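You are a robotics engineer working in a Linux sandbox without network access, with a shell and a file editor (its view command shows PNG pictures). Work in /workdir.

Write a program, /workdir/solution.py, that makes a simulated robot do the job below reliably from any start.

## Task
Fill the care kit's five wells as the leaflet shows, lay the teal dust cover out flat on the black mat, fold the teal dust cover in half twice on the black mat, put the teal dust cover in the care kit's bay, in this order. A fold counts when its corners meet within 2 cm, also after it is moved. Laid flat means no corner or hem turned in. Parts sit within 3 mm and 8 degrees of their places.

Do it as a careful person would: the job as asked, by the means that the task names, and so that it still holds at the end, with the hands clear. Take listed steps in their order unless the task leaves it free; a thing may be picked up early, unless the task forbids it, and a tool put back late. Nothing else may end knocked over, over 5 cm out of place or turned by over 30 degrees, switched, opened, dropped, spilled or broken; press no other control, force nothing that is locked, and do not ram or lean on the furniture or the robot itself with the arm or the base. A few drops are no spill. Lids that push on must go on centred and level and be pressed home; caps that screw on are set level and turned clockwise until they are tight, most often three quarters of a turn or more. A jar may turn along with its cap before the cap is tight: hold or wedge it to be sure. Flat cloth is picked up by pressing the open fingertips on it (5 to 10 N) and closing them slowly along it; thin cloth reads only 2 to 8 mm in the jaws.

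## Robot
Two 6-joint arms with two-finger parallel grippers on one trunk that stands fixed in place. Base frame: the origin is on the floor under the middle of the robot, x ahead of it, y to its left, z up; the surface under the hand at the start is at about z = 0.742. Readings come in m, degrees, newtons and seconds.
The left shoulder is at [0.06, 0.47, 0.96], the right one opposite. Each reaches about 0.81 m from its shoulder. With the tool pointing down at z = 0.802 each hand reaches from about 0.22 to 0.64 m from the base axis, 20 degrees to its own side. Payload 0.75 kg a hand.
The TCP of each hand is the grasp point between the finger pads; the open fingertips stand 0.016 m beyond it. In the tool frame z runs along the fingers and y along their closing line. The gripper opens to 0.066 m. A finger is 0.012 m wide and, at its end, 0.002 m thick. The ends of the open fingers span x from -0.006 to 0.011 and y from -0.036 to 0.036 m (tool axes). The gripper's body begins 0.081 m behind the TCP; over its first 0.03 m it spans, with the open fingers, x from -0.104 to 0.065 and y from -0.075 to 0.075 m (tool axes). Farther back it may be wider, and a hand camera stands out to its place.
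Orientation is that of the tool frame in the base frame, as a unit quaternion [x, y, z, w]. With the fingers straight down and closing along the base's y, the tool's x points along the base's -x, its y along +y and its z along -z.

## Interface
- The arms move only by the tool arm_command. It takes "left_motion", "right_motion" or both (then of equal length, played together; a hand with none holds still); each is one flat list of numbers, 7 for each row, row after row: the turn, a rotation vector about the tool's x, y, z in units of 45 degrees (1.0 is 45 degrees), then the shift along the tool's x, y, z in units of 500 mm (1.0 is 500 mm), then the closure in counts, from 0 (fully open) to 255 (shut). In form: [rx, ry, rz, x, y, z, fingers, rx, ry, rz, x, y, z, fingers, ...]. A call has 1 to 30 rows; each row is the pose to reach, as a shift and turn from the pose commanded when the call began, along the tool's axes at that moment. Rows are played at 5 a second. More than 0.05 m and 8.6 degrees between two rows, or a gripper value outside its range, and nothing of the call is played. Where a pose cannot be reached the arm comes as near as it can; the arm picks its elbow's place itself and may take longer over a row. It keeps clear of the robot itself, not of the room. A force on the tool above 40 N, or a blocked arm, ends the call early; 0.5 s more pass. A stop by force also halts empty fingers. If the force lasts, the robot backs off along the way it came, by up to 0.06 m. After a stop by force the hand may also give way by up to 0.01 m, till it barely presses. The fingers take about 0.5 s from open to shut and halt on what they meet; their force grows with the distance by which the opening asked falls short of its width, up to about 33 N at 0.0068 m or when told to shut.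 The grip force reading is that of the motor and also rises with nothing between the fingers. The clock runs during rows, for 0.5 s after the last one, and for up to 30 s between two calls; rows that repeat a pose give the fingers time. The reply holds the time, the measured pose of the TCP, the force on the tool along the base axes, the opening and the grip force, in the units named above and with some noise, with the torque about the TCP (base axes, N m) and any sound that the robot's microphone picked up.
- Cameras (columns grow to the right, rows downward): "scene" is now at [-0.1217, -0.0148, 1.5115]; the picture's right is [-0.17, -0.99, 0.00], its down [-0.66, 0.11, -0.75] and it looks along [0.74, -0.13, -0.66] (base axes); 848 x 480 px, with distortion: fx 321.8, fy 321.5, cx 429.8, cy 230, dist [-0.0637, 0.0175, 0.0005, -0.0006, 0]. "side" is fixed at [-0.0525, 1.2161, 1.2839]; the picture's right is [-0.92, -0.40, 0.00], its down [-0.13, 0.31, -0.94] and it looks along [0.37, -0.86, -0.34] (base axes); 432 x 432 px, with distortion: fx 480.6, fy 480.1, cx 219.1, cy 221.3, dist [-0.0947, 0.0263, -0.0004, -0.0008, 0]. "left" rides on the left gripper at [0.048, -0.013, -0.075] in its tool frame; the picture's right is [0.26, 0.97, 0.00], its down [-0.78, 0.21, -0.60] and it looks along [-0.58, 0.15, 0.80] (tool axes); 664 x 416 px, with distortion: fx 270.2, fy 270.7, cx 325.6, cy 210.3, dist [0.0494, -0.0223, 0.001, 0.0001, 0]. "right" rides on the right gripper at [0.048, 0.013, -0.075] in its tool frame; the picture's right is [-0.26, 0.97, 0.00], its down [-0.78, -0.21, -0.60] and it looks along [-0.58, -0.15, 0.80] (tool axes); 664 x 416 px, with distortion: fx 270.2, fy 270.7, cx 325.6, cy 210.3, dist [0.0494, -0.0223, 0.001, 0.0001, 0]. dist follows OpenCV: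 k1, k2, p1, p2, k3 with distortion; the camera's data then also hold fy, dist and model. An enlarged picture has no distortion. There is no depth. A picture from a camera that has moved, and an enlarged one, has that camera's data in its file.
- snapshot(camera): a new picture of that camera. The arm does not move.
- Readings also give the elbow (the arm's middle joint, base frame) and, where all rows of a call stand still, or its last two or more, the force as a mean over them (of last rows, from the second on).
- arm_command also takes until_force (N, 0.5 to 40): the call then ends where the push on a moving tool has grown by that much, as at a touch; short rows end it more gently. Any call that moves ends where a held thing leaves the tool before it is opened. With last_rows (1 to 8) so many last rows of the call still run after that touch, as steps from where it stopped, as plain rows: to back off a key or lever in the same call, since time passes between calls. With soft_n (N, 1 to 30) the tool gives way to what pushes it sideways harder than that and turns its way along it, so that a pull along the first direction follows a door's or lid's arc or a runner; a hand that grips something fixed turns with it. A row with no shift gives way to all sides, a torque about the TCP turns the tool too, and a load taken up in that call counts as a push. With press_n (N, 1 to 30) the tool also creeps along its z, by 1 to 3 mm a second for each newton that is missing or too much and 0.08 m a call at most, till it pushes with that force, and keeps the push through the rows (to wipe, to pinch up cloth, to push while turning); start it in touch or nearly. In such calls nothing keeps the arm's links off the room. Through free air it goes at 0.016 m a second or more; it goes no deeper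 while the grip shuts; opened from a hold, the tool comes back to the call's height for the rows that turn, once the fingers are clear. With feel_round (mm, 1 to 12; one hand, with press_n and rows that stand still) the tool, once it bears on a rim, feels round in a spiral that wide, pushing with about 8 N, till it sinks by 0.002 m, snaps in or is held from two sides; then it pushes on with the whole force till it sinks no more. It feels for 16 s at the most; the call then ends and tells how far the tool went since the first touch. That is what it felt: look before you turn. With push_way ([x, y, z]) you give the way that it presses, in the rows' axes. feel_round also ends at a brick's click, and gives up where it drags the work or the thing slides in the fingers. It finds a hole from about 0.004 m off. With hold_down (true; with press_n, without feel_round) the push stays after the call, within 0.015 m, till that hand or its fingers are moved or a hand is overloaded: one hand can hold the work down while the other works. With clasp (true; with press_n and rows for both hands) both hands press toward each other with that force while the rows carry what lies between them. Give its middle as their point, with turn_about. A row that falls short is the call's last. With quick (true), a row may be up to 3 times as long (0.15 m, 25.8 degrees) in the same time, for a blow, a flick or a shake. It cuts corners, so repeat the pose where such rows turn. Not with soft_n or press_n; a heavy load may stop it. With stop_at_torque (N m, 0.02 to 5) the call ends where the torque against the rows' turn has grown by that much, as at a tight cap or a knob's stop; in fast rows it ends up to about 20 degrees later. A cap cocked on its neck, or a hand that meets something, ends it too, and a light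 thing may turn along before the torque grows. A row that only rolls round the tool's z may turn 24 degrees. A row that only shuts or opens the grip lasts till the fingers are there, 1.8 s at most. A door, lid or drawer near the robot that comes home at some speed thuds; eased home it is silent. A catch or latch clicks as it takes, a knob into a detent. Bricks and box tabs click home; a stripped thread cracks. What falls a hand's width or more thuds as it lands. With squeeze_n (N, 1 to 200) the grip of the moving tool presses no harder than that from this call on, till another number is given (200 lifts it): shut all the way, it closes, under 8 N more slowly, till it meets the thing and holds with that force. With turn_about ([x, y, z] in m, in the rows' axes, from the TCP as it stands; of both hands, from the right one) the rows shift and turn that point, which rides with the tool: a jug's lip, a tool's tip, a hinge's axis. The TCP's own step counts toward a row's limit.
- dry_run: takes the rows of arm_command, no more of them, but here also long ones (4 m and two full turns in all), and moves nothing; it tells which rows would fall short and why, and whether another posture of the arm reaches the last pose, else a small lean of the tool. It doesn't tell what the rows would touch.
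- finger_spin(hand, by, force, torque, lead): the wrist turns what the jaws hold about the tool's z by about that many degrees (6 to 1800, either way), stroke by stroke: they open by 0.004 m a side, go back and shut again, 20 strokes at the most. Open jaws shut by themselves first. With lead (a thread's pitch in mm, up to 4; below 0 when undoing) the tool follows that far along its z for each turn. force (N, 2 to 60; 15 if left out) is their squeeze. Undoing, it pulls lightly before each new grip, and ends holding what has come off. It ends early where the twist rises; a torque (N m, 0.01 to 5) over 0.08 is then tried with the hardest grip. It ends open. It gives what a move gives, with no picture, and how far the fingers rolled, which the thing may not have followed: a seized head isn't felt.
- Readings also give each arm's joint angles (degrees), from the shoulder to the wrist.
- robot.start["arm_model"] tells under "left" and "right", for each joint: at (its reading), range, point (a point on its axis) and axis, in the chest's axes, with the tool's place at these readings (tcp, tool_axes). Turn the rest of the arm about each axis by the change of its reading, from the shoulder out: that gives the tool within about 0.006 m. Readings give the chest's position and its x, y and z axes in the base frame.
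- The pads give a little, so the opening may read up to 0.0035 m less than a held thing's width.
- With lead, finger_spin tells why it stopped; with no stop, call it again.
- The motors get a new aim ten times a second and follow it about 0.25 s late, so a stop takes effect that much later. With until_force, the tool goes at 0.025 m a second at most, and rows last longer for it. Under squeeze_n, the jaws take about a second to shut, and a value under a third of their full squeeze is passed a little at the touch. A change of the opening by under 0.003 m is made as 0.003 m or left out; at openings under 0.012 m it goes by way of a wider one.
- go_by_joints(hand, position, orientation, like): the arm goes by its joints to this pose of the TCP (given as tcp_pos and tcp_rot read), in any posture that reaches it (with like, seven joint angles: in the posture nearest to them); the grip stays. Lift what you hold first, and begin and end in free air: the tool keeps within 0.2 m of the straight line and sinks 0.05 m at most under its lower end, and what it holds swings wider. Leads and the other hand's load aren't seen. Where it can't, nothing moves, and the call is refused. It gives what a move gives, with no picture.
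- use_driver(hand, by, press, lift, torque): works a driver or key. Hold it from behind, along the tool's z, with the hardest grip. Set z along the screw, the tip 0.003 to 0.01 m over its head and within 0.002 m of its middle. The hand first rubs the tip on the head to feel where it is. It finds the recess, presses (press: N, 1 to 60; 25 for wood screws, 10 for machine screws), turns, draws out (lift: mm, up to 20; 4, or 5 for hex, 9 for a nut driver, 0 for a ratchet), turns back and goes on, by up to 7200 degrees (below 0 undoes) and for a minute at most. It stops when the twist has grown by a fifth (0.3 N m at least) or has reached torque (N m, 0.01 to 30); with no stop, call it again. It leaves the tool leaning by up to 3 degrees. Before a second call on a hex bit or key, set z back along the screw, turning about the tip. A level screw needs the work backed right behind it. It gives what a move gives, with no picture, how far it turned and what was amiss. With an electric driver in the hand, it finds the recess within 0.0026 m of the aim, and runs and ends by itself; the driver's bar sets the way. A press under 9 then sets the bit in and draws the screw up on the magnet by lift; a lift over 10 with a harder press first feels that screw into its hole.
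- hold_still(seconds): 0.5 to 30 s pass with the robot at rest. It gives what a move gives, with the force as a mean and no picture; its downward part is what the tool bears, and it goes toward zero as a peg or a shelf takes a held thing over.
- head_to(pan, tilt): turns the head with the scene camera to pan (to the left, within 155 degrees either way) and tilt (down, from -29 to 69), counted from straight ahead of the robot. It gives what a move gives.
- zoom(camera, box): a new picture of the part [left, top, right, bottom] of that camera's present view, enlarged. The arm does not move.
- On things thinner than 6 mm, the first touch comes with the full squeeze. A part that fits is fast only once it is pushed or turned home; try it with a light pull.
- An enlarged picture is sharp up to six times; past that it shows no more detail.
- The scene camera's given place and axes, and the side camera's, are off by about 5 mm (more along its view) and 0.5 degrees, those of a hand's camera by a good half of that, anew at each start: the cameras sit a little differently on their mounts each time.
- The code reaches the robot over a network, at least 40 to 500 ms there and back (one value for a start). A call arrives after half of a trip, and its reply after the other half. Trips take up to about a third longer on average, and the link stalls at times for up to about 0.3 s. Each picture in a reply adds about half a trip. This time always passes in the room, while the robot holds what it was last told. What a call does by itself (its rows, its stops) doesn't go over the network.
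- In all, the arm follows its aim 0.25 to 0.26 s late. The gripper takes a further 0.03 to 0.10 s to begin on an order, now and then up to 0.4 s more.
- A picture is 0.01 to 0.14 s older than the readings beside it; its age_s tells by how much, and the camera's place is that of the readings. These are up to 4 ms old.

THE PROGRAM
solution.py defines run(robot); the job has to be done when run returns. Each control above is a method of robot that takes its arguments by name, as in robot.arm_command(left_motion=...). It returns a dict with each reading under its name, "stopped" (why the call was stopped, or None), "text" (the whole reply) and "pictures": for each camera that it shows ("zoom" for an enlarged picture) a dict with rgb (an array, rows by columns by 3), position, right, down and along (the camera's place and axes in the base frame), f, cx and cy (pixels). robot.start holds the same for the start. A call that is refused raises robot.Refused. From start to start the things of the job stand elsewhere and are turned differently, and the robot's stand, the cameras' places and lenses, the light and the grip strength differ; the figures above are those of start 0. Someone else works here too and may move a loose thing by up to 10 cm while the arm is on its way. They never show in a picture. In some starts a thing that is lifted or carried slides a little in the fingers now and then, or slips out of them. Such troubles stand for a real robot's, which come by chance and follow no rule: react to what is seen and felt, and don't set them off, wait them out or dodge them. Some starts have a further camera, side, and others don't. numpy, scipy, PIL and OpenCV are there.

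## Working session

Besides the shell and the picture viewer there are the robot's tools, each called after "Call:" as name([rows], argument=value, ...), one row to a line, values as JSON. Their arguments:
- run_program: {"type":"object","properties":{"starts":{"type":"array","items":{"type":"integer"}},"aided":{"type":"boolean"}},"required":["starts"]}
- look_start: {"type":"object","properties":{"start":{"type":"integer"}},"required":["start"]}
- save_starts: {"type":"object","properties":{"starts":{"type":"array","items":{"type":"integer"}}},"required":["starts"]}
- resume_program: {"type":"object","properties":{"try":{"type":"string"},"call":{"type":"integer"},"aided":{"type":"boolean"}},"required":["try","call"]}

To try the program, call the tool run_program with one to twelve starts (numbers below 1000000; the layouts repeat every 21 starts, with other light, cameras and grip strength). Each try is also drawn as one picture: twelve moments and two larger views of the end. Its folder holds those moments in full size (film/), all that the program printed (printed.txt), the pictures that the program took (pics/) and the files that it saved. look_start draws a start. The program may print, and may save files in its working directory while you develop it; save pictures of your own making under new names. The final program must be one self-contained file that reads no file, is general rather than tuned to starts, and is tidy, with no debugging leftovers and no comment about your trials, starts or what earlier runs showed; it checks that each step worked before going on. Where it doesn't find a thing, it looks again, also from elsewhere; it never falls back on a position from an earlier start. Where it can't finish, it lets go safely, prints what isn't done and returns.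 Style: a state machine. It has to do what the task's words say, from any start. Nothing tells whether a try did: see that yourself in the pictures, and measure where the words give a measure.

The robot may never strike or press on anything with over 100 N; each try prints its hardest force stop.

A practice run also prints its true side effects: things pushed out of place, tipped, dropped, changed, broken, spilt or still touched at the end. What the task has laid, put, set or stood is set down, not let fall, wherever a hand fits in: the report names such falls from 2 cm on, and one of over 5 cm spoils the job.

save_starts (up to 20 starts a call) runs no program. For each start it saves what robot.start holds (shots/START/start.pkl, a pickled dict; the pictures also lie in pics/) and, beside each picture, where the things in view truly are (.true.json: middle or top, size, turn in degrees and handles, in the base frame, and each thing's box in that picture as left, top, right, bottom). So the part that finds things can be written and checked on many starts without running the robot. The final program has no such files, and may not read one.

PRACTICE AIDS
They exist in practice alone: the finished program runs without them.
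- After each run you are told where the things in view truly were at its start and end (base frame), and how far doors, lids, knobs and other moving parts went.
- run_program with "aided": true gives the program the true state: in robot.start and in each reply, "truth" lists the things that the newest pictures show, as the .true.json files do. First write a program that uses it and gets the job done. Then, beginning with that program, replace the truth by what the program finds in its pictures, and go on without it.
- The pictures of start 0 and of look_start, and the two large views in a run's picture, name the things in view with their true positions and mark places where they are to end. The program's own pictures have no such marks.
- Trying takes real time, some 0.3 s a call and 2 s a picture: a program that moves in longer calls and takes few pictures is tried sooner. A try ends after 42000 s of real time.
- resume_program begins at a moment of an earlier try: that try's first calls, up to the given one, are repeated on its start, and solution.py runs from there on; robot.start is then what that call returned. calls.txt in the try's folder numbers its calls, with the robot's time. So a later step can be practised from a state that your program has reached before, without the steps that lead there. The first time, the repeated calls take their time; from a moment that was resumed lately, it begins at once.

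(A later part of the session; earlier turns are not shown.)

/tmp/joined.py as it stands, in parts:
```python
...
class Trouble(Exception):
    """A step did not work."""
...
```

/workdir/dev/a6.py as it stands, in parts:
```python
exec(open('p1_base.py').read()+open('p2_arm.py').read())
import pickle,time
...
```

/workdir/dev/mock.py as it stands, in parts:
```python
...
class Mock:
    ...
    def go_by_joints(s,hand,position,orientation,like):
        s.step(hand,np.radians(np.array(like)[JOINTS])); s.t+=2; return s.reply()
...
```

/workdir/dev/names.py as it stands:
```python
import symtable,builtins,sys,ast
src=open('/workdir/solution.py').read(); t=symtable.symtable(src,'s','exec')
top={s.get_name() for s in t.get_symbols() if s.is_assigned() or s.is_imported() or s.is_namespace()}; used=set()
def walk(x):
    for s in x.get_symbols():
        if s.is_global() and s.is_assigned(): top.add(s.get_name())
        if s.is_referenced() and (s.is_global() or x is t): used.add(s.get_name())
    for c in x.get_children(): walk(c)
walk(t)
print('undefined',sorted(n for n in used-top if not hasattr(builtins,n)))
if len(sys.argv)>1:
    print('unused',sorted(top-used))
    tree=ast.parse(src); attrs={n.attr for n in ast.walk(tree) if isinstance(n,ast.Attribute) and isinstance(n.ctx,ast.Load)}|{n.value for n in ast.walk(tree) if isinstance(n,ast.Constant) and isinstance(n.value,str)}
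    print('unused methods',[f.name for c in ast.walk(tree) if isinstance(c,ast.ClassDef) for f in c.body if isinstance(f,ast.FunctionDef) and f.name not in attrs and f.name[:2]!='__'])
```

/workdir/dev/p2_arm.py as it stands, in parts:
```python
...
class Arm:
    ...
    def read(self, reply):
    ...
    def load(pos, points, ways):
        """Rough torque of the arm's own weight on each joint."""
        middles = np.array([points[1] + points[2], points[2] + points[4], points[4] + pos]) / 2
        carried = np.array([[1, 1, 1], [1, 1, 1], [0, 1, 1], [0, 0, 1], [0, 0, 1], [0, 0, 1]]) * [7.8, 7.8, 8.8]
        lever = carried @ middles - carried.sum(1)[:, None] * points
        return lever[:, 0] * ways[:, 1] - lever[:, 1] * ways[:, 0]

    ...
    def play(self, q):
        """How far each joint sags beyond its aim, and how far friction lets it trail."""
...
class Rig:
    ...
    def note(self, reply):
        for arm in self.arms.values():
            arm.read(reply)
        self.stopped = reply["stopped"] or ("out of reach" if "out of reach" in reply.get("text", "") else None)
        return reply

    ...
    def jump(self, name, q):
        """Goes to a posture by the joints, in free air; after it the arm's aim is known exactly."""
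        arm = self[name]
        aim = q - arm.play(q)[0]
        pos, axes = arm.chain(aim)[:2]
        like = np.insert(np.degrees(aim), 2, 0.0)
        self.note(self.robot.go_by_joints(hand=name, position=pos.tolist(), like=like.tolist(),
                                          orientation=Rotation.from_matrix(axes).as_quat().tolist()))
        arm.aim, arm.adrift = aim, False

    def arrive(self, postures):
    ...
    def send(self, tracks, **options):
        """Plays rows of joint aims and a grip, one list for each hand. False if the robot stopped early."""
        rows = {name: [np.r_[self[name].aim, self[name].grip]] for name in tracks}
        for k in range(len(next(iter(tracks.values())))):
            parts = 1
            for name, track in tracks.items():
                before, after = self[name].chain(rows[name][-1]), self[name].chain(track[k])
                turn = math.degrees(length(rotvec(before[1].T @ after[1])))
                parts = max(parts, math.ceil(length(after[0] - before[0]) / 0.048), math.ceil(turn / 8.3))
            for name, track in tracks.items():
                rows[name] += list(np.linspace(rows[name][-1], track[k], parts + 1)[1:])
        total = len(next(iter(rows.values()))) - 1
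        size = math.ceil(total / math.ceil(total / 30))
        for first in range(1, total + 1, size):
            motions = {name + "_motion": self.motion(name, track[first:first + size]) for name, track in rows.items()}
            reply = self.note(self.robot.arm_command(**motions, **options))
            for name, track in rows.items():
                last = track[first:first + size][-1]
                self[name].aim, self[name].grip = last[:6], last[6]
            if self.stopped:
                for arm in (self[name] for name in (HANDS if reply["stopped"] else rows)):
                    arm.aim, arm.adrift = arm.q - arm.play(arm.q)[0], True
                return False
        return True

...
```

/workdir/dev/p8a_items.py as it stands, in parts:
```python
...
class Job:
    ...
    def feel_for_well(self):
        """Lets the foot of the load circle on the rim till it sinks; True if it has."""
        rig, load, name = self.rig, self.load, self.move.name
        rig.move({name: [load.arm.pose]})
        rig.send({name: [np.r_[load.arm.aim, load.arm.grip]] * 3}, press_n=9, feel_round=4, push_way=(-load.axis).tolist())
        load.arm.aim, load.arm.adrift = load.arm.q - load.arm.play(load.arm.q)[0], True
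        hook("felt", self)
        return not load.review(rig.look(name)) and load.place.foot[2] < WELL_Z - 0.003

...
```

```bash
cd /workdir && sed -n 150,330p runs/137_start40/out.txt | grep -v lowered | cut -c1-200 | head -110; echo -----; cat runs/137_start29/calls.txt | cut -c1-330 | head; cat runs/137_start29/printed.txt | tail -12 | cut -c1-400; ls runs/137_start29 runs/137_start29/*|head -40
```

```text
   home true-believed [-3.  7.  3.] tilt 0 believed 0.1
  review match 0.56 slide -3.0 swing 0
== STATE next_item 187 t 358 20:38:29
  kit [ 0.3273 -0.2833] -0.22 [1.   0.43 0.53 0.47 1.   0.5  1.  ] true bay [0.511, -0.276, 0.744]
  seated? 3 [ 0.8  1.2 -8.6] 0.4 ([0.325, -0.324, 0.793], 0)
== STATE plan_item 192 t 365 20:38:34
  PLAN 4 left Place(foot=array([0.3113, 0.0426, 0.742 ]), axis=array([0., 0., 1.])) lean 0 az 15 > -60
== STATE grasp 192 t 365 20:38:35
  hover shift [-0.8 -0.7  0. ] share 0.60 [0. 0. 1.] ([0.341, 0.549, 0.768], 0)
   held true-believed [-1.  7.  0.] tilt 0 believed 0.2
== STATE deliver 200 t 376 20:38:42
  review match 0.84 slide -2.0 swing 0
== STATE set_down 203 t 386 20:38:52
== STATE plan_item 207 t 393 20:38:58
  PLAN 4 right packs lean 10 az 60 > 60
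== STATE grasp 207 t 393 20:38:58
  hover shift [-1.6  1.4  0. ] share 1.00 [0. 0. 1.] ([0.31, 0.05, 0.77], 0)
   held true-believed [-2.  8. -0.] tilt 2 believed 0.2
== STATE deliver 214 t 405 20:39:06
  review match 0.78 slide -2.0 swing 0
  wells [-0.6  0.6  0. ] 0.57 [0.   0.   0.   0.43 0.63]
== STATE insert 216 t 412 20:39:15
   home true-believed [-2.  8.  2.] tilt 0 believed 0.2
  review match 0.70 slide 2.0 swing 0
== STATE next_item 227 t 429 20:39:32
  kit [ 0.3266 -0.2832] -0.57 [0.97 0.47 0.5  0.47 0.5  0.47 0.63] true bay [0.51, -0.276, 0.744]
  seated? 3 [ 0.8  1.2 -8.8] 0.4 ([0.325, -0.324, 0.793], 0)
  found 0 [np.float64(1.5)] Place(foot=array([ 0.344 , -0.0437,  0.742 ]), axis=array([0., 0., 1.])) ([0.341, -0.036, 0.766], 0)
== STATE plan_item 230 t 434 20:39:37
  PLAN 0 right packs lean 0 az 60 > 60
== STATE grasp 230 t 434 20:39:37
  hover shift [-1.1  0.7  0. ] share 1.00 [0. 0. 1.] ([0.341, -0.036, 0.766], 0)
   held true-believed [-2.  7. -0.] tilt 0 believed 0.0
== STATE deliver 235 t 445 20:39:44
  review match 0.71 slide -5.0 swing 0
  wells [0.4 2.  0. ] 0.0 [0.   0.27 0.   0.   0.  ]
== STATE set_down 238 t 458 20:39:57
== STATE next_item 242 t 463 20:40:02
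  kit [ 0.3266 -0.2831] -0.57 [1.   0.43 0.5  0.47 0.53 0.47 0.63] true bay [0.51, -0.276, 0.744]
  seated? 3 [ 0.8  1.1 -8.8] 0.4 ([0.325, -0.324, 0.793], 0)
  found 0 [np.float64(1.36)] Place(foot=array([ 0.3429, -0.0444,  0.742 ]), axis=array([0., 0., 1.])) ([0.34, -0.037, 0.766], 0)
== STATE plan_item 245 t 469 20:40:08
  PLAN 0 right packs lean 0 az 60 > 60
== STATE grasp 245 t 469 20:40:08
  hover shift [-0.8  1.   0. ] share 1.00 [0. 0. 1.] ([0.34, -0.037, 0.766], 0)
   held true-believed [-2.  7. -0.] tilt 0 believed 0.0
== STATE deliver 250 t 480 20:40:15
  review match 0.76 slide -2.0 swing 0
  wells [-0.5  0.4  0. ] -0.03 [0.23 0.17 0.   0.   0.  ]
== STATE set_down 253 t 493 20:40:28
== STATE next_item 257 t 498 20:40:33
  kit [ 0.3266 -0.2831] -0.56 [1.   0.43 0.53 0.47 0.5  0.47 0.6 ] true bay [0.51, -0.276, 0.744]
  seated? 3 [ 0.8  1.1 -8.8] 0.4 ([0.325, -0.324, 0.793], 0)
  found 0 [np.float64(1.41)] Place(foot=array([ 0.3443, -0.0417,  0.742 ]), axis=array([0., 0., 1.])) ([0.342, -0.034, 0.766], 0)
== STATE plan_item 260 t 504 20:40:38
  PLAN 0 right packs lean 0 az 60 > 60
== STATE grasp 260 t 504 20:40:39
  hover shift [-0.9  0.6  0. ] share 0.93 [0. 0. 1.] ([0.342, -0.034, 0.766], 0)
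   held true-believed [-2.  7.  1.] tilt 0 believed 0.0
== STATE deliver 267 t 517 20:40:47
  review match 0.73 slide -3.0 swing 0
  wells [0. 0. 0.] 0.0 [0. 0. 0. 0. 0.]
== STATE set_down 270 t 530 20:41:01
== STATE next_item 274 t 536 20:41:06
  kit [ 0.3266 -0.2831] -0.55 [0.97 0.43 0.53 0.5  0.5  0.47 0.63] true bay [0.51, -0.276, 0.744]
  seated? 3 [ 0.8  1.1 -9. ] 0.4 ([0.325, -0.324, 0.793], 0)
== STATE plan_item 277 t 541 20:41:11
  PLAN 0 right packs lean 0 az 60 > 60
== STATE grasp 277 t 541 20:41:11
  hover shift [-1.   0.7  0. ] share 0.93 [0. 0. 1.] ([0.341, -0.035, 0.766], 0)
   held true-believed [-2.  7. -0.] tilt 0 believed 0.0
== STATE deliver 282 t 552 20:41:19
  review match 0.69 slide 0.0 swing 0
  wells [-0.5  0.3  0. ] -0.03 [0.17 0.17 0.   0.   0.  ]
== STATE set_down 285 t 565 20:41:32
== STATE next_item 288 t 569 20:41:36
  kit [ 0.3266 -0.2832] -0.55 [0.93 0.47 0.5  0.47 0.5  0.47 0.67] true bay [0.51, -0.276, 0.744]
  seated? 3 [ 0.8  1.1 -8.8] 0.4 ([0.325, -0.324, 0.793], 0)
  found 0 [np.float64(1.43)] Place(foot=array([ 0.3427, -0.0424,  0.742 ]), axis=array([0., 0., 1.])) ([0.34, -0.035, 0.766], 0)
== STATE plan_item 291 t 575 20:41:41
  PLAN 0 right packs lean 0 az 60 > 60
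== STATE grasp 291 t 575 20:41:41
  hover shift [-0.8  0.8  0. ] share 0.90 [0. 0. 1.] ([0.34, -0.035, 0.766], 0)
   held true-believed [-2.  7.  1.] tilt 0 believed 0.1
== STATE deliver 298 t 588 20:41:51
  review match 0.79 slide -4.5 swing 0
  wells [-0.5  0.4  0. ] -0.23 [0.27 0.17 0.   0.   0.  ]
== STATE set_down 301 t 601 20:42:04
== STATE next_item 305 t 606 20:42:08
  kit [ 0.3266 -0.2831] -0.56 [0.97 0.47 0.53 0.47 0.5  0.47 0.63] true bay [0.51, -0.276, 0.744]
  seated? 3 [ 0.8  1.1 -8.8] 0.4 ([0.325, -0.324, 0.793], 0)
  found 0 [np.float64(1.46)] Place(foot=array([ 0.3427, -0.0406,  0.742 ]), axis=array([0., 0., 1.])) ([0.34, -0.033, 0.766], 0)
== STATE inspect 308 t 612 20:42:14
SEE inspect 309 open 0.20 top 0.814 [[0.57, 0.204, 0.743], [0.64, 0.137, 0.744], [0.549, 0.209, 0.81], [0.371, 0.154, 0.743]] sides [0.097 0.133 0.198 0.205] diag [0.07 0.27] area 0.0303
   hems []
== STATE pick_up 309 t 612 20:42:15
== STATE trail 314 t 634 20:42:56
== STATE take_tail 317 t 646 20:43:43
SEE tail 318 open 0.39 top 0.959 [[0.412, 0.14, 0.743], [0.325, -0.01, 0.774], [0.527, 0.252, 0.743], [0.508, 0.379, 0.959]] sides [0.176 0.332 0.251 0.336] diag [0.161 0.468] area 0.072
   tail Tip(point=array([ 0.3497, -0.0251]), inward=array([-0.0206,  0.9998]), angle=np.float64(124.21692692328739), clutter=0.17445318400859833) reach 0.4684917204369993
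== STATE inspect 321 t 652 20:44:11
SEE inspect 323 open 0.39 top 0.802 [[0.412, 0.14, 0.743], [0.326, -0.01, 0.773], [0.526, 0.252, 0.743], [0.445, 0.251, 0.802]] sides [0.175 0.331 0.1   0.13 ] diag [0.16  0.288] area 0.0552
   hems [np.float64(2.18), np.float64(2.29), np.float64(2.82)]
== STATE pick_up 323 t 656 20:44:15
== STATE trail 328 t 671 20:44:53
== STATE take_tail 331 t 683 20:45:23
SEE tail 332 open 0.28 top 0.969 [[0.41, 0.101, 0.743], [0.435, 0.07, 0.744], [0.562, 0.407, 0.81], [0.583, 0.4, 0.888]] sides [0.04  0.366 0.081 0.375] diag [0.348 0.389] area 0.0472
   tail Tip(point=array([0.326 , 0.0798]), inward=array([0.3558, 0.9345]), angle=169.4084190990891, clutter=0.0) reach 0.39756153126523525
== STATE lay_out 337 t 700 20:46:12
   stretch 0.381 0.3801 [ 9.6 -4.   4.1] [10.  17.1  8.9]
-----
1 1.6 s go_by_joints
2 2.8 s go_by_joints
3 4.0 s head_to
4 5.1 s hold_still
5 5.2 s snapshot
6 5.5 s zoom
7 8.0 s go_by_joints
8 8.1 s snapshot
9 9.8 s go_by_joints
10 9.9 s snapshot
              ~~~~~~~~~~~~~~~~~~~~~~~^^^^^^^^^^^^^^^^^^^^^^^^^^^^^^^^^^^^^^^^^^^^^^^^^^^^^^
                                      orientation=Rotation.from_matrix(axes).as_quat().tolist()))
                                      ^^^^^^^^^^^^^^^^^^^^^^^^^^^^^^^^^^^^^^^^^^^^^^^^^^^^^^^^^^
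  File "solution.py", line 2660, in g
    s.n+=1; r=f(**kw)
              ~^^^^^^
           ~~~~~~~~~~~~^^
Refused: it found no way there; nothing moved
runs/137_start29/calls.txt
runs/137_start29/film.png
runs/137_start29/out.txt
runs/137_start29/printed.txt
runs/137_start29/solution.py

runs/137_start29:
calls.txt
film
film.png
out.txt
pics
printed.txt
solution.py

runs/137_start29/film:
00_0s.png
01_0s.png
02_5s.png
03_5s.png
04_5s.png
05_5s.png
06_11s.png
07_11s.png
08_17s.png
09_17s.png
10_20s.png
11_20s.png

runs/137_start29/pics:
000_left.json
000_left.png
000_right.json
000_right.png
000_scene.json
000_scene.png
000_side.json
000_side.png
006_scene.json
006_scene.png
```

```bash
cd /workdir/dev && cat p4_plan.py; cat exp64.py; cat mk.sh
```

```text
# ---------------------------------------------------------------- keeping clear of things

def box_points(low, high, step=0.025):
    """Points on the faces of a box."""
    axes = [np.linspace(a, b, max(2, round((b - a) / step) + 1)) for a, b in zip(low, high)]
    points = np.stack(np.meshgrid(*axes), -1).reshape(-1, 3)
    return points[(np.isclose(points, low) | np.isclose(points, high)).any(1)]


HAND_BOXES = np.array([[[-0.104, -0.075, -0.13], [0.065, 0.075, -0.081]],  # gripper body
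                       [[0.034, -0.028, -0.09], [0.063, 0.028, -0.06]],  # hand camera
                       [[-0.04, -0.04, -0.24], [0.04, 0.04, -0.13]]])  # wrist
BODY_POINTS = np.vstack([box_points(*box) for box in HAND_BOXES])


def finger_points(opening):
    depth = np.array([0.0, 0.008, 0.018, 0.03, 0.045, 0.06, 0.08])
    return np.vstack([np.c_[TIP[0] + sx * (0.006 + 0.2 * depth),
                            sy * (opening / 2 + outer * (0.003 + 0.4 * depth)), TIP[2] - depth]
                      for sx in (-1, 0, 1) for sy in (-1, 1) for outer in (0, 1)])


class Block:
    """Something that stands on the table: a rounded rectangle in plan, up to a height."""

    def __init__(self, centre, top, radius=0.0, half=(0.0, 0.0), turn=0.0):
        self.centre, self.top, self.radius, self.half = np.array(centre[:2], float), top, radius, np.array(half, float)
        self.axes = np.array([way(turn), way(turn + 90)])

    def aside(self, xy):
        """Distance in plan."""
        return length(np.maximum(abs((xy[..., :2] - self.centre) @ self.axes.T) - self.half, 0)) - self.radius

    def gap(self, points):
        aside, above = self.aside(points), points[..., 2] - self.top
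        return np.hypot(np.maximum(aside, 0), np.maximum(above, 0)) + np.minimum(np.maximum(aside, above), 0)


class Heap(Block):
    """Crumpled cloth, within its silhouette."""

    def __init__(self, outline):
        super().__init__(outline.centre, MAT_Z + 0.075)
        self.outline = outline

    def aside(self, xy):
        return np.maximum(-self.outline.inside(xy), length(xy[..., :2] - self.centre) - 0.25)


def least_gap(blocks, points):
    return min((float(block.gap(points).min()) for block in blocks), default=1.0)


def hand_gap(pose, opening, blocks):
    """The least distance from the hand to the blocks, and from all of it but the fingers to the mat."""
    body = pose[0] + BODY_POINTS @ pose[1].T
    fingers = pose[0] + finger_points(opening) @ pose[1].T
    return min(body[:, 2].min() - MAT_Z, least_gap(blocks, np.vstack([body, fingers])))


def forearm_gap(arm, q, blocks):
    points = arm.true_chain(q)[2]
    line = np.linspace(points[2], points[4], 8)
    return min(line[:, 2].min() - MAT_Z, least_gap(blocks, line)) - 0.045


def between_hands(first, second, opening=0.03):
    """The least distance between two hands."""
    if length(first[0] - second[0]) > 0.55:
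        return 0.1
    gaps = []
    for one, two in ((first, second), (second, first)):
        local = (one[0] + np.vstack([BODY_POINTS, finger_points(opening)]) @ one[1].T - two[0]) @ two[1]
        for low, high in HAND_BOXES:
            gaps.append(length(np.maximum(np.maximum(low - local, local - high), 0)).min())
    return min(min(gaps), length(first[0] - second[0]) - opening - 0.02)


def leaned(arm, tip, axes, stretch=0.575):
    """The pose with the fingers' ends at tip, its axes swung away from the shoulder just enough to reach there."""
    pivot = at(-normal_of(way(arm.bearing(tip))), 0.0)
    poses = [tip_pose(tip, rot(pivot * math.radians(swing)) @ axes) for swing in range(0, 112, 2)]
    stretches = np.array([arm.stretch(*pose) for pose in poses])
    return poses[int(np.argmax(stretches <= max(stretch, stretches.min())))]


def lifted(arm, pose, z):
    """The pose, raised to at least this height of the fingers' ends."""
    tip = pose[0] + pose[1] @ TIP
    return leaned(arm, at(tip, z), pose[1], max(0.585, arm.stretch(*pose))) if tip[2] < z else pose


def route(rig, goals, blocks, floors, load=None):
    """Postures that take hands up, across at the lowest clear one of these heights, and down to their goal poses.

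    load holds the points, in the tool's frame, of what a hand carries; that is lifted gently.
    """
    best, lifting = None, 0.2 if load is None else 0.04
    for floor in floors:
        try:
            rise = rig.trace({name: [lifted(rig[name], rig[name].pose, floor)] for name in goals}, lifting, 38)
            above = {name: rig[name].posture(*lifted(rig[name], goal, floor)) for name, goal in goals.items()}
            if any(q is None for q in above.values()):
                continue
            descent = rig.trace({name: [goal] for name, goal in goals.items()}, 0.18, 38, above)
        except Trouble:
            continue
        rows = 1 + int(max(np.max(abs(above[name] - rise[name][-1]) / np.radians([4.5, 5, 7, 8, 8, 8])) for name in goals))
        across = {name: np.linspace(rise[name][-1], above[name], rows + 1) for name in goals}
        gap = 1.0
        for k in range(rows + 1):
            poses = {name: rig[name].true_chain(across[name][k] if name in goals else rig[name].q)[:2] for name in HANDS}
            gap = min([gap, between_hands(*poses.values())] + [hand_gap(poses[name], 0.05, blocks) for name in goals])
            for name in goals if load is not None else ():
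                points = poses[name][0] + load @ poses[name][1].T
                gap = min(gap, least_gap(blocks, points), points[:, 2].min() - MAT_Z)
        if best is None or gap > best[0]:
            best = gap, {name: rise[name][:-1] + list(across[name]) + descent[name][1:] for name in goals}
        if gap > 0.018:
            break
    if best is None or best[0] < 0.005:
        raise Trouble("there is no clear way for the hand")
    return best[1]


def travel(rig, goals, blocks, opening=None, floor=0.9):
    """Takes empty hands up, across and down to their goal poses."""
    for _ in range(3):
        for name in goals:
            arm = rig[name]
            if arm.adrift:
                tip = at(arm.tip, max(arm.tip[2], floor))
                rig.move({name: [leaned(arm, tip, arm.pose[1])]})
                rig.jump(name, arm.q)
        postures = route(rig, goals, blocks, (floor, floor + 0.07, floor + 0.15))
        if rig.follow(postures, opening):
            return rig.arrive(postures)
    raise Trouble(f"the hand was stopped on its way: {rig.stopped}")
def run(robot):
    global JOB
    spy,job,rig=quick_setup(robot); JOB=job; PICS.clear()
    drive(job,job.kw['state'] if robot.start['t']>0 else 'next_item',1400)
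#!/bin/sh
cd /workdir/dev; cat p[0-8]*.py devkit.py "$@" > ../solution.py; python3 -m py_compile ../solution.py && echo built
python3 names.py
```

View /workdir/runs/137_start29/film.png

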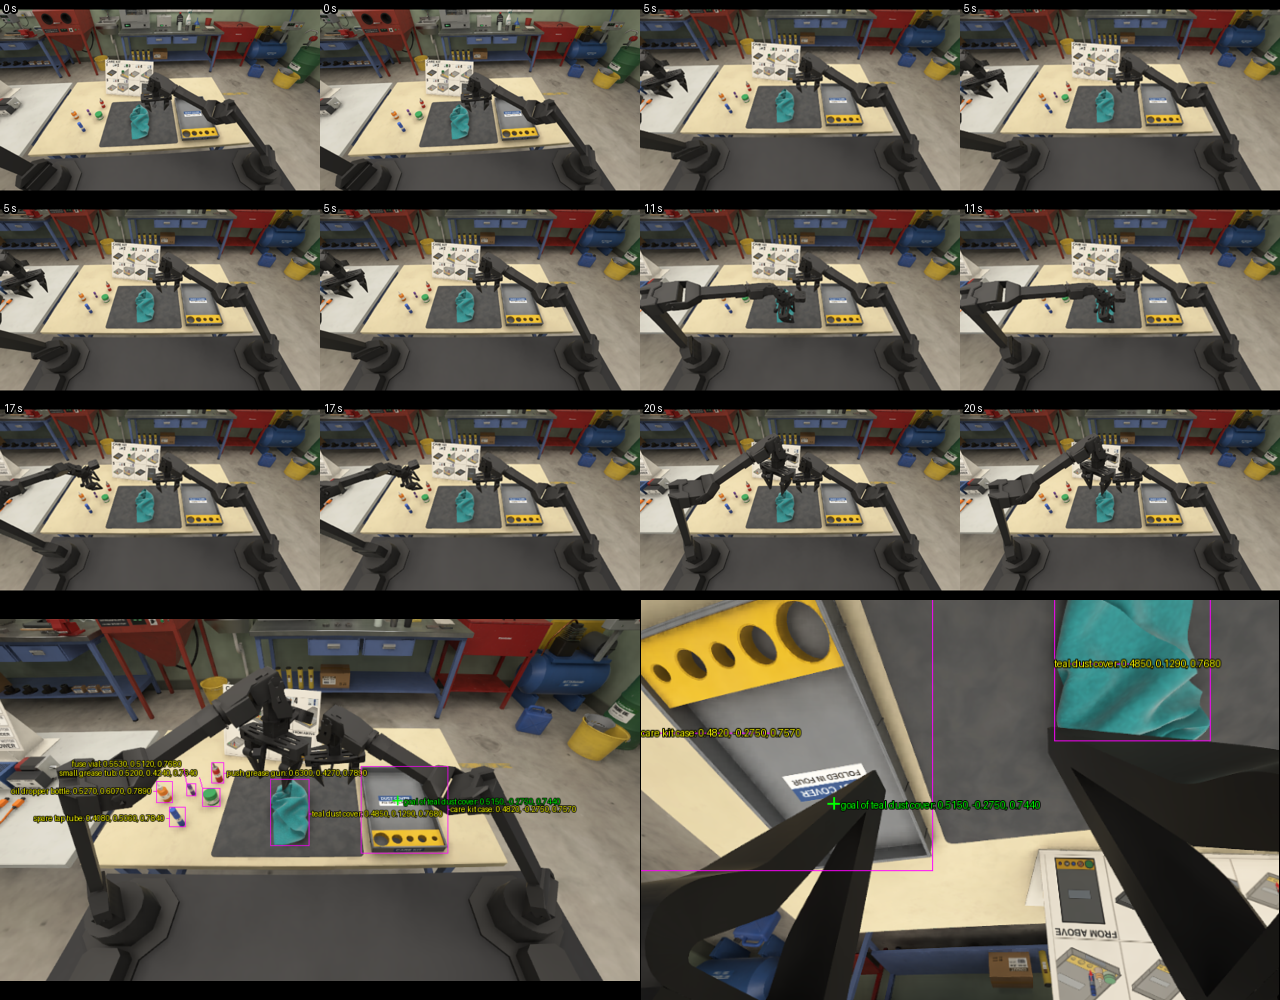

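```bash
cd /workdir/dev && cat t12.py; cat rg.py; cat st.py; sed -n 1,200p hooksm.py | cut -c1-220
```

```text
import sys,glob,re,pickle,io,os
src=''.join(open(f'/workdir/dev/{f}.py').read() for f in 'p1_base p2_arm p3_survey p4_plan p5_items p6_cloth p7_moves p7_pinch p7_stroke p8a_items p8b_spread p8c_fold'.split())
exec(src)
def hook(*a): pass
class U(pickle.Unpickler):
    def persistent_load(s,n): return globals()[n]
def job_at(d,n): return U(io.BytesIO(pickle.load(open(f'{d}/ckpt_{n}.pkl','rb'))['blob'])).load()
if __name__=='__main__':
  R=[]
  for d in [d for r in sys.argv[1:] for d in sorted(glob.glob('/workdir/runs/%s_*'%r))]:
    prev=None; n=None
    for l in open(d+'/out.txt'):
        m=re.match(r'SEE inspect \d+ open (\S+) top \S+ (\[\[.*?\]\])',l)
        if m:
            cur=float(m[1]),np.array(eval(m[2]))
            if n and prev and cur[0]>.8:
                job=job_at(d,n)
                if job.span==HEM_SPAN:
                    c=min((.12,.07,-.08,-.18),key=lambda v:abs(v-job.mat.centre[1])); C=np.c_[job.mat.place(prev[1][:,:2]-[.48,c]),prev[1][:,2]]
                    ks=[int(np.argmin(length(C[:,:2]-job.rig[h].tip[:2]))) for h in HANDS]; row=[]
                    for h,k,o in zip(HANDS,ks,ks[::-1]):
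                        a=job.rig[h]; e=unit(C[o,:2]-C[k,:2]); nn=normal_of(e); nn*=np.sign(nn@(C[k^1,:2]-C[k,:2])); p=a.tip[:2]-C[k,:2]; j=a.pose[1][:2,1]
                        t=min(job.cloth.tips,key=lambda t:length(t.point-a.tip[:2])); r=normal_of(j); r*=np.sign(r@(e+nn))
                        row.append((round(1e3*length(cur[1][k,:2]-cur[1][k^1,:2])),round(1e3*(C[k,2]-.742)),round(t.angle),round(1e3*p@e),round(1e3*p@nn),round(math.degrees(math.atan2(r@nn,r@e))),round(a.opening*1e3,1)))
                    R.append((cur[0],d[14:].replace('start',''),n,prev[0],row))
            prev=cur; n=None
        m=re.match(r'== STATE (\w+) (\d+)',l)
        if m and m[1]=='lay_out': n=int(m[2])
        elif m and m[1]!='inspect': n=None
  print('open  run  n prev | side z angle along in ridge w')
  for r in sorted(R): print('%.2f %-7s %3d %.2f'%r[:4],*['| %3d z%2d a%3d p%3d %3d r%4d w%4.1f'%x for x in r[4]])
import sys,glob,re,numpy as np
for cpos in (0,1):
  print('c>0' if cpos else 'c<0')
  for d in [d for r in sys.argv[1:] for d in sorted(glob.glob('/workdir/runs/%s_*'%r),key=lambda d:int(d.split('start')[1]))]:
    s=int(d.split('start')[1]); cp=s%21 in(0,1,6,8,9,13,15,17,19); o=[0,1,3,2] if cp else [2,3,1,0]; R={}
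    if cp!=cpos: continue
    f=lambda a:' '.join('%3d'%x for x in a)
    for l in open(d+'/out.txt'):
        m=re.match(r'F (ridge|ridge2|strip|laid2) +\S+ (\[.*?\]) \S+ (\[.*?\])',l)
        if m:
            k=m[1]
            if k=='ridge': R={}
            if k=='strip' and 'strip0' not in R: k='strip0'
            R[k]=(np.array(eval(m[2]))[o],abs(np.array(eval(m[3])))[o])
        m=re.match(r'F (mat) +(\[\[.*?\]\]) GAP (\d+) plan (\d+)',l)
        if m and 'ridge2' in R:
            M=np.array(eval(m[2]))[o]; z=lambda a:a-a.mean()
            print('%s %2d | AL strip0 %s bared %s r2 %s mat %s | AC strip0 %s r2 %s mat %s | %s'%(d[14:17],s,f(-z(R['strip0'][1])),f(-z(R['strip'][1])),f(-z(R['ridge2'][1])),f(M[:,0]),f(z(R['strip0'][0])*(-1 if cp else 1)),f(z(R['ridge2'][0])),f(M[:,1]),m[4]))
import sys,glob,re,numpy as np
for d in [d for r in sys.argv[1:] for d in sorted(glob.glob('/workdir/runs/%s_*'%r),key=lambda d:int(d.split('start')[1]))]:
    s=int(d.split('start')[1]); o=[0,1,3,2] if s%21 in(0,1,6,8,9,13,15,17,19) else [2,3,1,0]; v=''; R={}
    for l in open(d+'/out.txt'):
        if l.startswith('F VARIANT'): v=l[10:].strip()
        m=re.match(r'F (mat|regripped|bay) +(\[\[.*?\]\]) GAP (\d+) plan (\d+) top (\d+)(.*)',l)
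        if m:
            R[m[1]]=np.array(eval(m[2]))[o]; f=lambda a:' '.join('%3d'%x for x in a)
            if m[1]=='mat': g=m[3]+'/'+m[4]
            if m[1]=='bay': print('%2d %-20s mat %5s al %s ac %s | d al %s ac %s | z %s bay %s/%s top %s%s'%(s,v,g,f(R['mat'][:,0]),f(R['mat'][:,1]),f((R['bay']-R['mat'])[:,0]),f((R['bay']-R['mat'])[:,1]),f(R['bay'][[0,3],2]),m[3],m[4],m[5],m[6].replace('from bay ','')))
_hook=hook
def hook(*a):
    try: hook1(*a)
    except Trouble as e: print('hook',e)
    except Exception:
        import traceback; print(traceback.format_exc())
def seen(job): return job.rig.robot.thing('cover') is not None
def four(job):
    """near-left(top), far-left(bottom), near-right, far-right"""
    return mine(job)[job.order]
def I(a): return (np.asarray(a)*1e3).round().astype(int).tolist()
def ws(job): return [round(job.rig[h].opening*1e3,1) for h in (job.far,OTHER[job.far])]
def ctx(job): return dict(far=getattr(job,'far',None),mat=(job.mat.centre,job.mat.turn),C=four(job) if seen(job) and hasattr(job,'order') else None)
def around(p,dx,dy,zs): return np.array([[p[0]+a,p[1]+b,z] for a in(-dx,dx) for b in(-dy,dy) for z in zs])
def ridge_frame(job):
    rig=job.rig
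    if job.second:
        H,O=rig[OTHER[job.far]].tip,rig[job.far].tip; e=unit((H-O)[:2]); return H,e,-normal_of(e)
    L,R=rig['left'].tip,rig['right'].tip; e=unit((L-R)[:2]); return (L+R)/2,e,-normal_of(e)
def hook1(kind,*a):
    job=JOB; rig=job.rig
    if kind=='flat':
        C=mine(job); job.order=[int(np.argmax(C[:,:2]@v)) for v in ((-1,1),(1,1),(-1,-1),(1,-1))]; job.second=False; C=four(job)
        print('F flat z',I(C[:,2]-MAT_Z),'sides',I(length(C[[0,2,0,1]]-C[[1,3,2,3]])))
    elif kind in('ridge','pairs'):
        tag=a[1]+('2' if job.second and a[1][-1]!='2' else ''); m=(rig['left'].tip+rig['right'].tip)/2
        if tag=='ridge': keep(job,rig.enlarge(around(m,.17,.25,(MAT_Z,m[2]))),tag,**ctx(job))
        elif tag in('half','hanging'): return
        elif tag=='laid': rig.look('scene')
        elif tag=='hanging2': keep(job,rig.enlarge(around(m,.04,.13,(m[2]+.02,m[2]-.25))),tag,**ctx(job))
        elif tag=='laid2': rig.look('scene')
        else:
            keep(job,rig.enlarge(around(m,.12,.25,(MAT_Z,m[2]))),tag,**ctx(job))
        o,e,n=ridge_frame(job); C=four(job)
        print('F %-8s'%tag,'ridge-wise',I((C[:,:2]-o[:2])@e),'cross',I((C[:,:2]-o[:2])@n),'z',I(C[:,2]-MAT_Z),ws(job))
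    elif kind=='strip':
        _,along,out,P=a; job.second=True; C=four(job); job.frame=(P[1],out,along)
        print('F strip    out',I((C[:,:2]-P[1])@out),'along',I((C[:,:2]-P[1])@along),'z',I(C[:,2]-MAT_Z),'width',I((P[1]-P[0])@out),'skew',I((P[1]-P[0])@along),P[0].round(3))
    elif kind=='bared':
        o,out,along=job.frame; keep(job,a[1],'bared',**ctx(job)); C=four(job)
        print('F bared    out',I((C[:,:2]-o)@out),'along',I((C[:,:2]-o)@along),'bare',I(list(a[2].values())))
    elif kind=='spine':
        if a[1]=='down': pass
        else: print('F spine    w %.1f'%(rig['right'].opening*1e3),'tip',I(rig['right'].tip-at(job.spine.point,MAT_Z)))
    elif kind=='undrawn':
        o,out,along=job.frame; keep(job,rig.enlarge(around(o-.06*out,.1,.22,(MAT_Z,))),'undrawn',**ctx(job)); C=four(job)
        print('F undrawn  out',I((C[:,:2]-o)@out),'along',I((C[:,:2]-o)@along))
    elif kind=='tent':
        P=a[1]; h=OTHER[job.far]; o,out,along=job.frame
        keep(job,rig.enlarge(around(o-.06*out,.09,.08,(MAT_Z,MAT_Z+.02))),'tent',**ctx(job)); C=four(job)
        print('F tent     out',I((C[:,:2]-o)@out),'along',I((C[:,:2]-o)@along),ws(job))
    elif kind in('hover','down','shut','lift','astride','opened','over'):
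        _,P=a
        if getattr(job,'second',0) and 0:
            for h,p in P.items():
                tag=kind+('O' if h==job.far else 'H'); (kind=='shut' and h!=job.far) and keep(job,rig.look(h),tag,**ctx(job))
                if kind!='hover': print('   ',tag,'off',I(rig[h].pose[0]-p.pose(.035*(kind=='lift'),None if kind=='down' else 0)[0]),'w %.1f'%(rig[h].opening*1e3),lean(rig,h))
    elif kind=='stack':
        tag=a[1]; job.second=False
        if tag in('laid','handed','regripped'): rig.look('scene')
        if tag=='half': keep(job,rig.enlarge(around(rig['right'].tip+[0,.08,0],.14,.16,(MAT_Z,.87))),tag,**ctx(job))
        if 0: m=at(job.spine.point-.09*way(job.spine_way()),MAT_Z); keep(job,rig.enlarge(around(m,.15,.15,(MAT_Z,))),tag,**ctx(job))
        C=four(job); c=C.mean(0); gap=length(C[:,None]-C[None]).max(); plan=length(C[:,None,:2]-C[None,:,:2]).max()
        e=way(job.spine_way() if tag not in('laid','bay','half','tidy') else -90); R=C-at(c,MAT_Z); R=np.c_[R[:,:2]@e,R[:,:2]@normal_of(e),R[:,2]]
        print('F %-8s'%tag,I(R),'GAP %.0f plan %.0f top %.0f'%(gap*1e3,plan*1e3,(rig.robot.thing('cover')['top_z']-MAT_Z)*1e3),'' if tag not in('laid','bay') else 'from bay %s'%I(c[:2]-job.kit.bay))
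        if gap<.08 and tag in('bay',): keep(job,rig.enlarge(around(c,.06,.09,(MAT_Z,))),'stack'+tag,**ctx(job))
    elif kind=='close':
        if a[1]: keep(job,a[1],'wide',bay=job.kit.bay,**ctx(job))
        keep(job,a[2],'close' if a[1] else 'stackmat',bay=job.kit.bay,**ctx(job)); print('F seen %.0f'%(a[3]*1e3))
    elif kind=='ends': pass
    elif kind=='endsx':
        _,hem,out=a; C=four(job)
        for sgn in(-1,1):
            spot=hem+sgn*.19*normal_of(out); cam=rig.enlarge(at([spot+p*normal_of(out)+q*out for p in(-.06,.06) for q in(-.06,.04)],MAT_Z)); keep(job,cam,'end',hem=hem,out=out,sgn=sgn,**ctx(job))
            print('F end',sgn,I([hem_band(cam,hem+sgn*d*normal_of(out),out)[1] for d in(.16,.19)]))
    elif kind=='stroke':
        _,S,tag=a
        for n,s in S.items():
            if tag=='down': print('  STROKE',n,s.corner,'out %.0f az %.0f tilt %d steep %.0f'%(heading(s.out),s.azimuth,s.tilt,np.degrees(s.steepest)))
            if tag in('over','down'): keep(job,rig.look(n),'scoop'+tag)
            if tag=='shut': keep(job,rig.look(n),'scoop'); print('    shut tip',I(rig[n].tip-at(s.pin,MAT_Z)),'w %.1f'%(rig[n].opening*1e3))
    elif kind=='see':
        _,cam,tag=a; keep(job,cam,tag,**ctx(job)); print('SEE',tag,rig.robot.n,corners_txt(rig.robot),'area',job.cloth and round(job.cloth.area,4))
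        if tag in('packet','strip'): print('   rect',job.cloth.rectangle())
        if tag=='inspect': job.second=False
    else: _hook(kind,*a)
```

```bash
cd /workdir/dev && python3 - <<'E'
import re
def sub(f,a,b):
    s=open(f).read(); assert s.count(a)==1,(f,a,s.count(a)); open(f,'w').write(s.replace(a,b))
sub('p2_arm.py','''        self.note(self.robot.go_by_joints(hand=name, position=pos.tolist(), like=like.tolist(),
                                          orientation=Rotation.from_matrix(axes).as_quat().tolist()))
        arm.aim, arm.adrift = aim, False
''','''        for _ in range(3):
            reply = self.note(self.robot.go_by_joints(hand=name, position=pos.tolist(), like=like.tolist(),
                                                      orientation=Rotation.from_matrix(axes).as_quat().tolist()))
            if not reply["stopped"]:
                arm.aim, arm.adrift = aim, False
                return
            for other in self.arms.values():
                other.lose_aim()
        raise Trouble(f"the {name} hand keeps being stopped: {self.stopped}")
''')
s=open('p2_arm.py').read()
s=s.replace('arm.aim, arm.adrift = arm.q - arm.play(arm.q)[0], True','arm.lose_aim()')
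open('p2_arm.py','w').write(s)
sub('p8a_items.py','load.arm.aim, load.arm.adrift = load.arm.q - load.arm.play(load.arm.q)[0], True','load.arm.lose_aim()')
E
sed -n 1,150p p2_arm.py; grep -n "adrift" p*.py; python3 t12.py 137 136 135 134 133 | tail -120
```

```text
# ---------------------------------------------------------------- arms

JOINTS = [0, 1, 3, 4, 5, 6]
WRIST_BACK = 0.2  # from the TCP back to the wrist
ELBOW_STRAIGHT = math.radians(11)


class Arm:
    """Kinematics of one arm, as its motors read it and as it truly stands.

    The fit holds: six joint offsets, a turn and a shift of the arm's foot, a turn and a shift of the
    hand camera on its mount, and the flex of elbow and wrist under the arm's weight.
    """

    FIT_MEAN = np.r_[np.zeros(18), -0.001, -0.002]
    FIT_SPREAD = np.r_[[0.02, 0.01, 0.01, 0.06, 0.02, 0.02], [0.008] * 3, [0.008] * 3, [0.004] * 3, [0.002] * 3,
                       0.0005, 0.001]

    def __init__(self, name, start):
        model, chest = start["arm_model"][name], np.array(start["chest position"], float)
        frame = np.array(start["chest axes"], float).T
        self.name = name
        self.zero = np.radians(np.array(model["at"], float)[JOINTS])
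        self.limits = np.radians(np.array(model["range"], float)[JOINTS])
        self.points = np.array(model["point"], float)[JOINTS] @ frame.T + chest
        self.axes = unit(np.array(model["axis"], float)[JOINTS]) @ frame.T
        self.tcp = frame @ model["tcp"] + chest
        self.tool = Rotation.from_matrix(frame @ np.array(model["tool_axes"], float).T).as_matrix()
        self.shoulder = self.points[1]
        self.fit = self.FIT_MEAN.copy()
        self.grip, self.bereft = 0.0, False
        self.read(start)
        self.aim, self.adrift = self.q.copy(), True

    def read(self, reply):
        rough = np.radians(np.array(reply[self.name + "_joint angles"], float)[JOINTS])
        self.read_pos = np.array(reply[self.name + "_tcp_pos"], float)
        pos, axes, points, ways = self.chain(rough)
        shift = self.jacobian(pos, points, ways)[:3]
        self.q = rough + shift.T @ np.linalg.solve(shift @ shift.T + 1e-3 * np.eye(3), self.read_pos - pos)
        self.read_axes = self.chain(self.q)[1]
        self.opening = reply[self.name + "_width"]
        self.force = np.array(reply[self.name + "_wrist_force"], float)
        told = f"({self.name} hand): the held thing left" in (reply.get("stopped") or "")
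        self.bereft = (self.bereft or told) and self.opening < 0.0012  # jaws that lose thin cloth may stay ajar

    def chain(self, q):
        """Tool pose, joint places and joint axes for the joint angles q."""
        turn, shift = np.eye(3), np.zeros(3)
        points, ways = np.empty((6, 3)), np.empty((6, 3))
        for j in range(6):
            points[j], ways[j] = turn @ self.points[j] + shift, turn @ self.axes[j]
            turn = turn @ rot(self.axes[j] * (q[j] - self.zero[j]))
            shift = points[j] - turn @ self.points[j]
        return turn @ self.tcp + shift, turn @ self.tool, points, ways

    @staticmethod
    def jacobian(pos, points, ways):
        return np.vstack([cross(ways, pos - points).T, ways.T])

    @staticmethod
    def load(pos, points, ways):
        """Rough torque of the arm's own weight on each joint."""
        middles = np.array([points[1] + points[2], points[2] + points[4], points[4] + pos]) / 2
        carried = np.array([[1, 1, 1], [1, 1, 1], [0, 1, 1], [0, 0, 1], [0, 0, 1], [0, 0, 1]]) * [7.8, 7.8, 8.8]
        lever = carried @ middles - carried.sum(1)[:, None] * points
        return lever[:, 0] * ways[:, 1] - lever[:, 1] * ways[:, 0]

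    def true_chain(self, q, fit=None):
        fit = self.fit if fit is None else fit
        pos, _, points, ways = self.chain(q)
        flex = self.load(pos, points, ways) * [0, 0, fit[18], 0, fit[19], 0]
        pos, axes, points, ways = self.chain(q + fit[:6] + flex)
        turn = rot(fit[6:9])
        shift = self.shoulder + fit[9:12] - turn @ self.shoulder
        return turn @ pos + shift, turn @ axes, points @ turn.T + shift, ways @ turn.T

    @property
    def pose(self):
        return self.true_chain(self.q)[:2]

    @property
    def tip(self):
        pos, axes = self.pose
        return pos + axes @ TIP

    def camera_pose(self, q, mount, fit=None):
        """True pose of the hand camera, whose stated place in the tool frame is mount."""
        fit = self.fit if fit is None else fit
        pos, axes = self.true_chain(q, fit)[:2]
        return axes @ rot(fit[12:15]) @ mount[0], pos + axes @ (mount[1] + fit[15:18])

    def solve(self, pos, axes, q):
        """Joint readings, near q, at which the tool truly has this pose; None where it is out of reach."""
        q = np.array(q, float)
        for _ in range(25):
            now, now_axes, points, ways = self.true_chain(q)
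            error = np.r_[pos - now, cv2.Rodrigues(axes @ now_axes.T)[0].ravel()]
            if abs(error).max() < 5e-5:
                free = (q > self.limits[:, 0] + 0.05).all() and (q < self.limits[:, 1] - 0.05).all()
                return q if free and q[2] > ELBOW_STRAIGHT + 0.15 else None
            jac = self.jacobian(now, points, ways)
            step = np.linalg.solve(jac.T @ jac + 1e-6 * np.eye(6), jac.T @ error)
            q += step * min(1.0, 0.4 / abs(step).max())
        return None

    def nearest(self, pos, axes, q):
        """Joint readings for a pose close to that at q; q itself if the pose is just out of reach."""
        solved = self.solve(pos, axes, q)
        return q if solved is None else solved

    def stretch(self, pos, axes):
        """Distance from the shoulder to the wrist, with a surcharge for a low wrist; beyond 0.59 it is out of reach."""
        wrist = pos - WRIST_BACK * axes[:, 2] - self.shoulder - self.fit[9:12]
        return length(wrist) + 0.27 * max(-wrist[2], 0.0)

    def bearing(self, pos):
        return heading(np.asarray(pos)[:2] - self.shoulder[:2])

    def guess(self, pos, axes):
        """Joint angles near the pose, with the elbow up and the forearm not rolled."""
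        side, wrist = SIDE[self.name], pos - WRIST_BACK * axes[:, 2] - self.shoulder
        bearing = heading(wrist)
        half = math.acos(min(length(wrist) / 0.606, 0.99))
        rise = math.atan2(wrist[2], length(wrist[:2]))
        lift, bend = math.pi / 2 - rise - half - ELBOW_STRAIGHT, 2 * half + ELBOW_STRAIGHT
        tilt = math.atan2(axes[:2, 2] @ way(bearing), -axes[2, 2])
        roll = wrap(heading(axes[:2, 1]) - 90 - bearing)
        return np.array([-side * math.radians(bearing), lift, bend, 0.0, math.pi - lift - bend - tilt,
                         side * math.radians(roll)])

    def posture(self, pos, axes):
        """Joint readings for the pose, or None."""
        if not 0.2 < self.stretch(pos, axes) < 0.6:
            return None
        return self.solve(pos, axes, self.guess(pos, axes))

    def play(self, q):
        """How far each joint sags beyond its aim, and how far friction lets it trail."""
        pos, _, points, ways = self.chain(q)
        load = self.load(pos, points, ways)
        sag = np.array([0, 0.18 * load[1], 0.1 * load[2], 0, 0, 0])
        trail = np.array([0.16, 0.35 + 0.1 * abs(load[1]), 0.45, 0.22, 0.25, 0.25])
        return np.radians(sag), np.radians(trail)


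def tip_pose(tip, axes):
    """The tool pose that puts the fingers' ends at tip."""
    return np.asarray(tip, float) - axes @ TIP, axes
p2_arm.py:34:        self.aim, self.adrift = self.q.copy(), True
p2_arm.py:194:                arm.aim, arm.adrift = aim, False
p4_plan.py:132:            if arm.adrift:Traceback (most recent call last):
  File "/workdir/dev/t12.py", line 12, in <module>
    for l in open(d+'/out.txt'):
             ~~~~^^^^^^^^^^^^^^
FileNotFoundError: [Errno 2] No such file or directory: '/workdir/runs/135_start0/out.txt'
```

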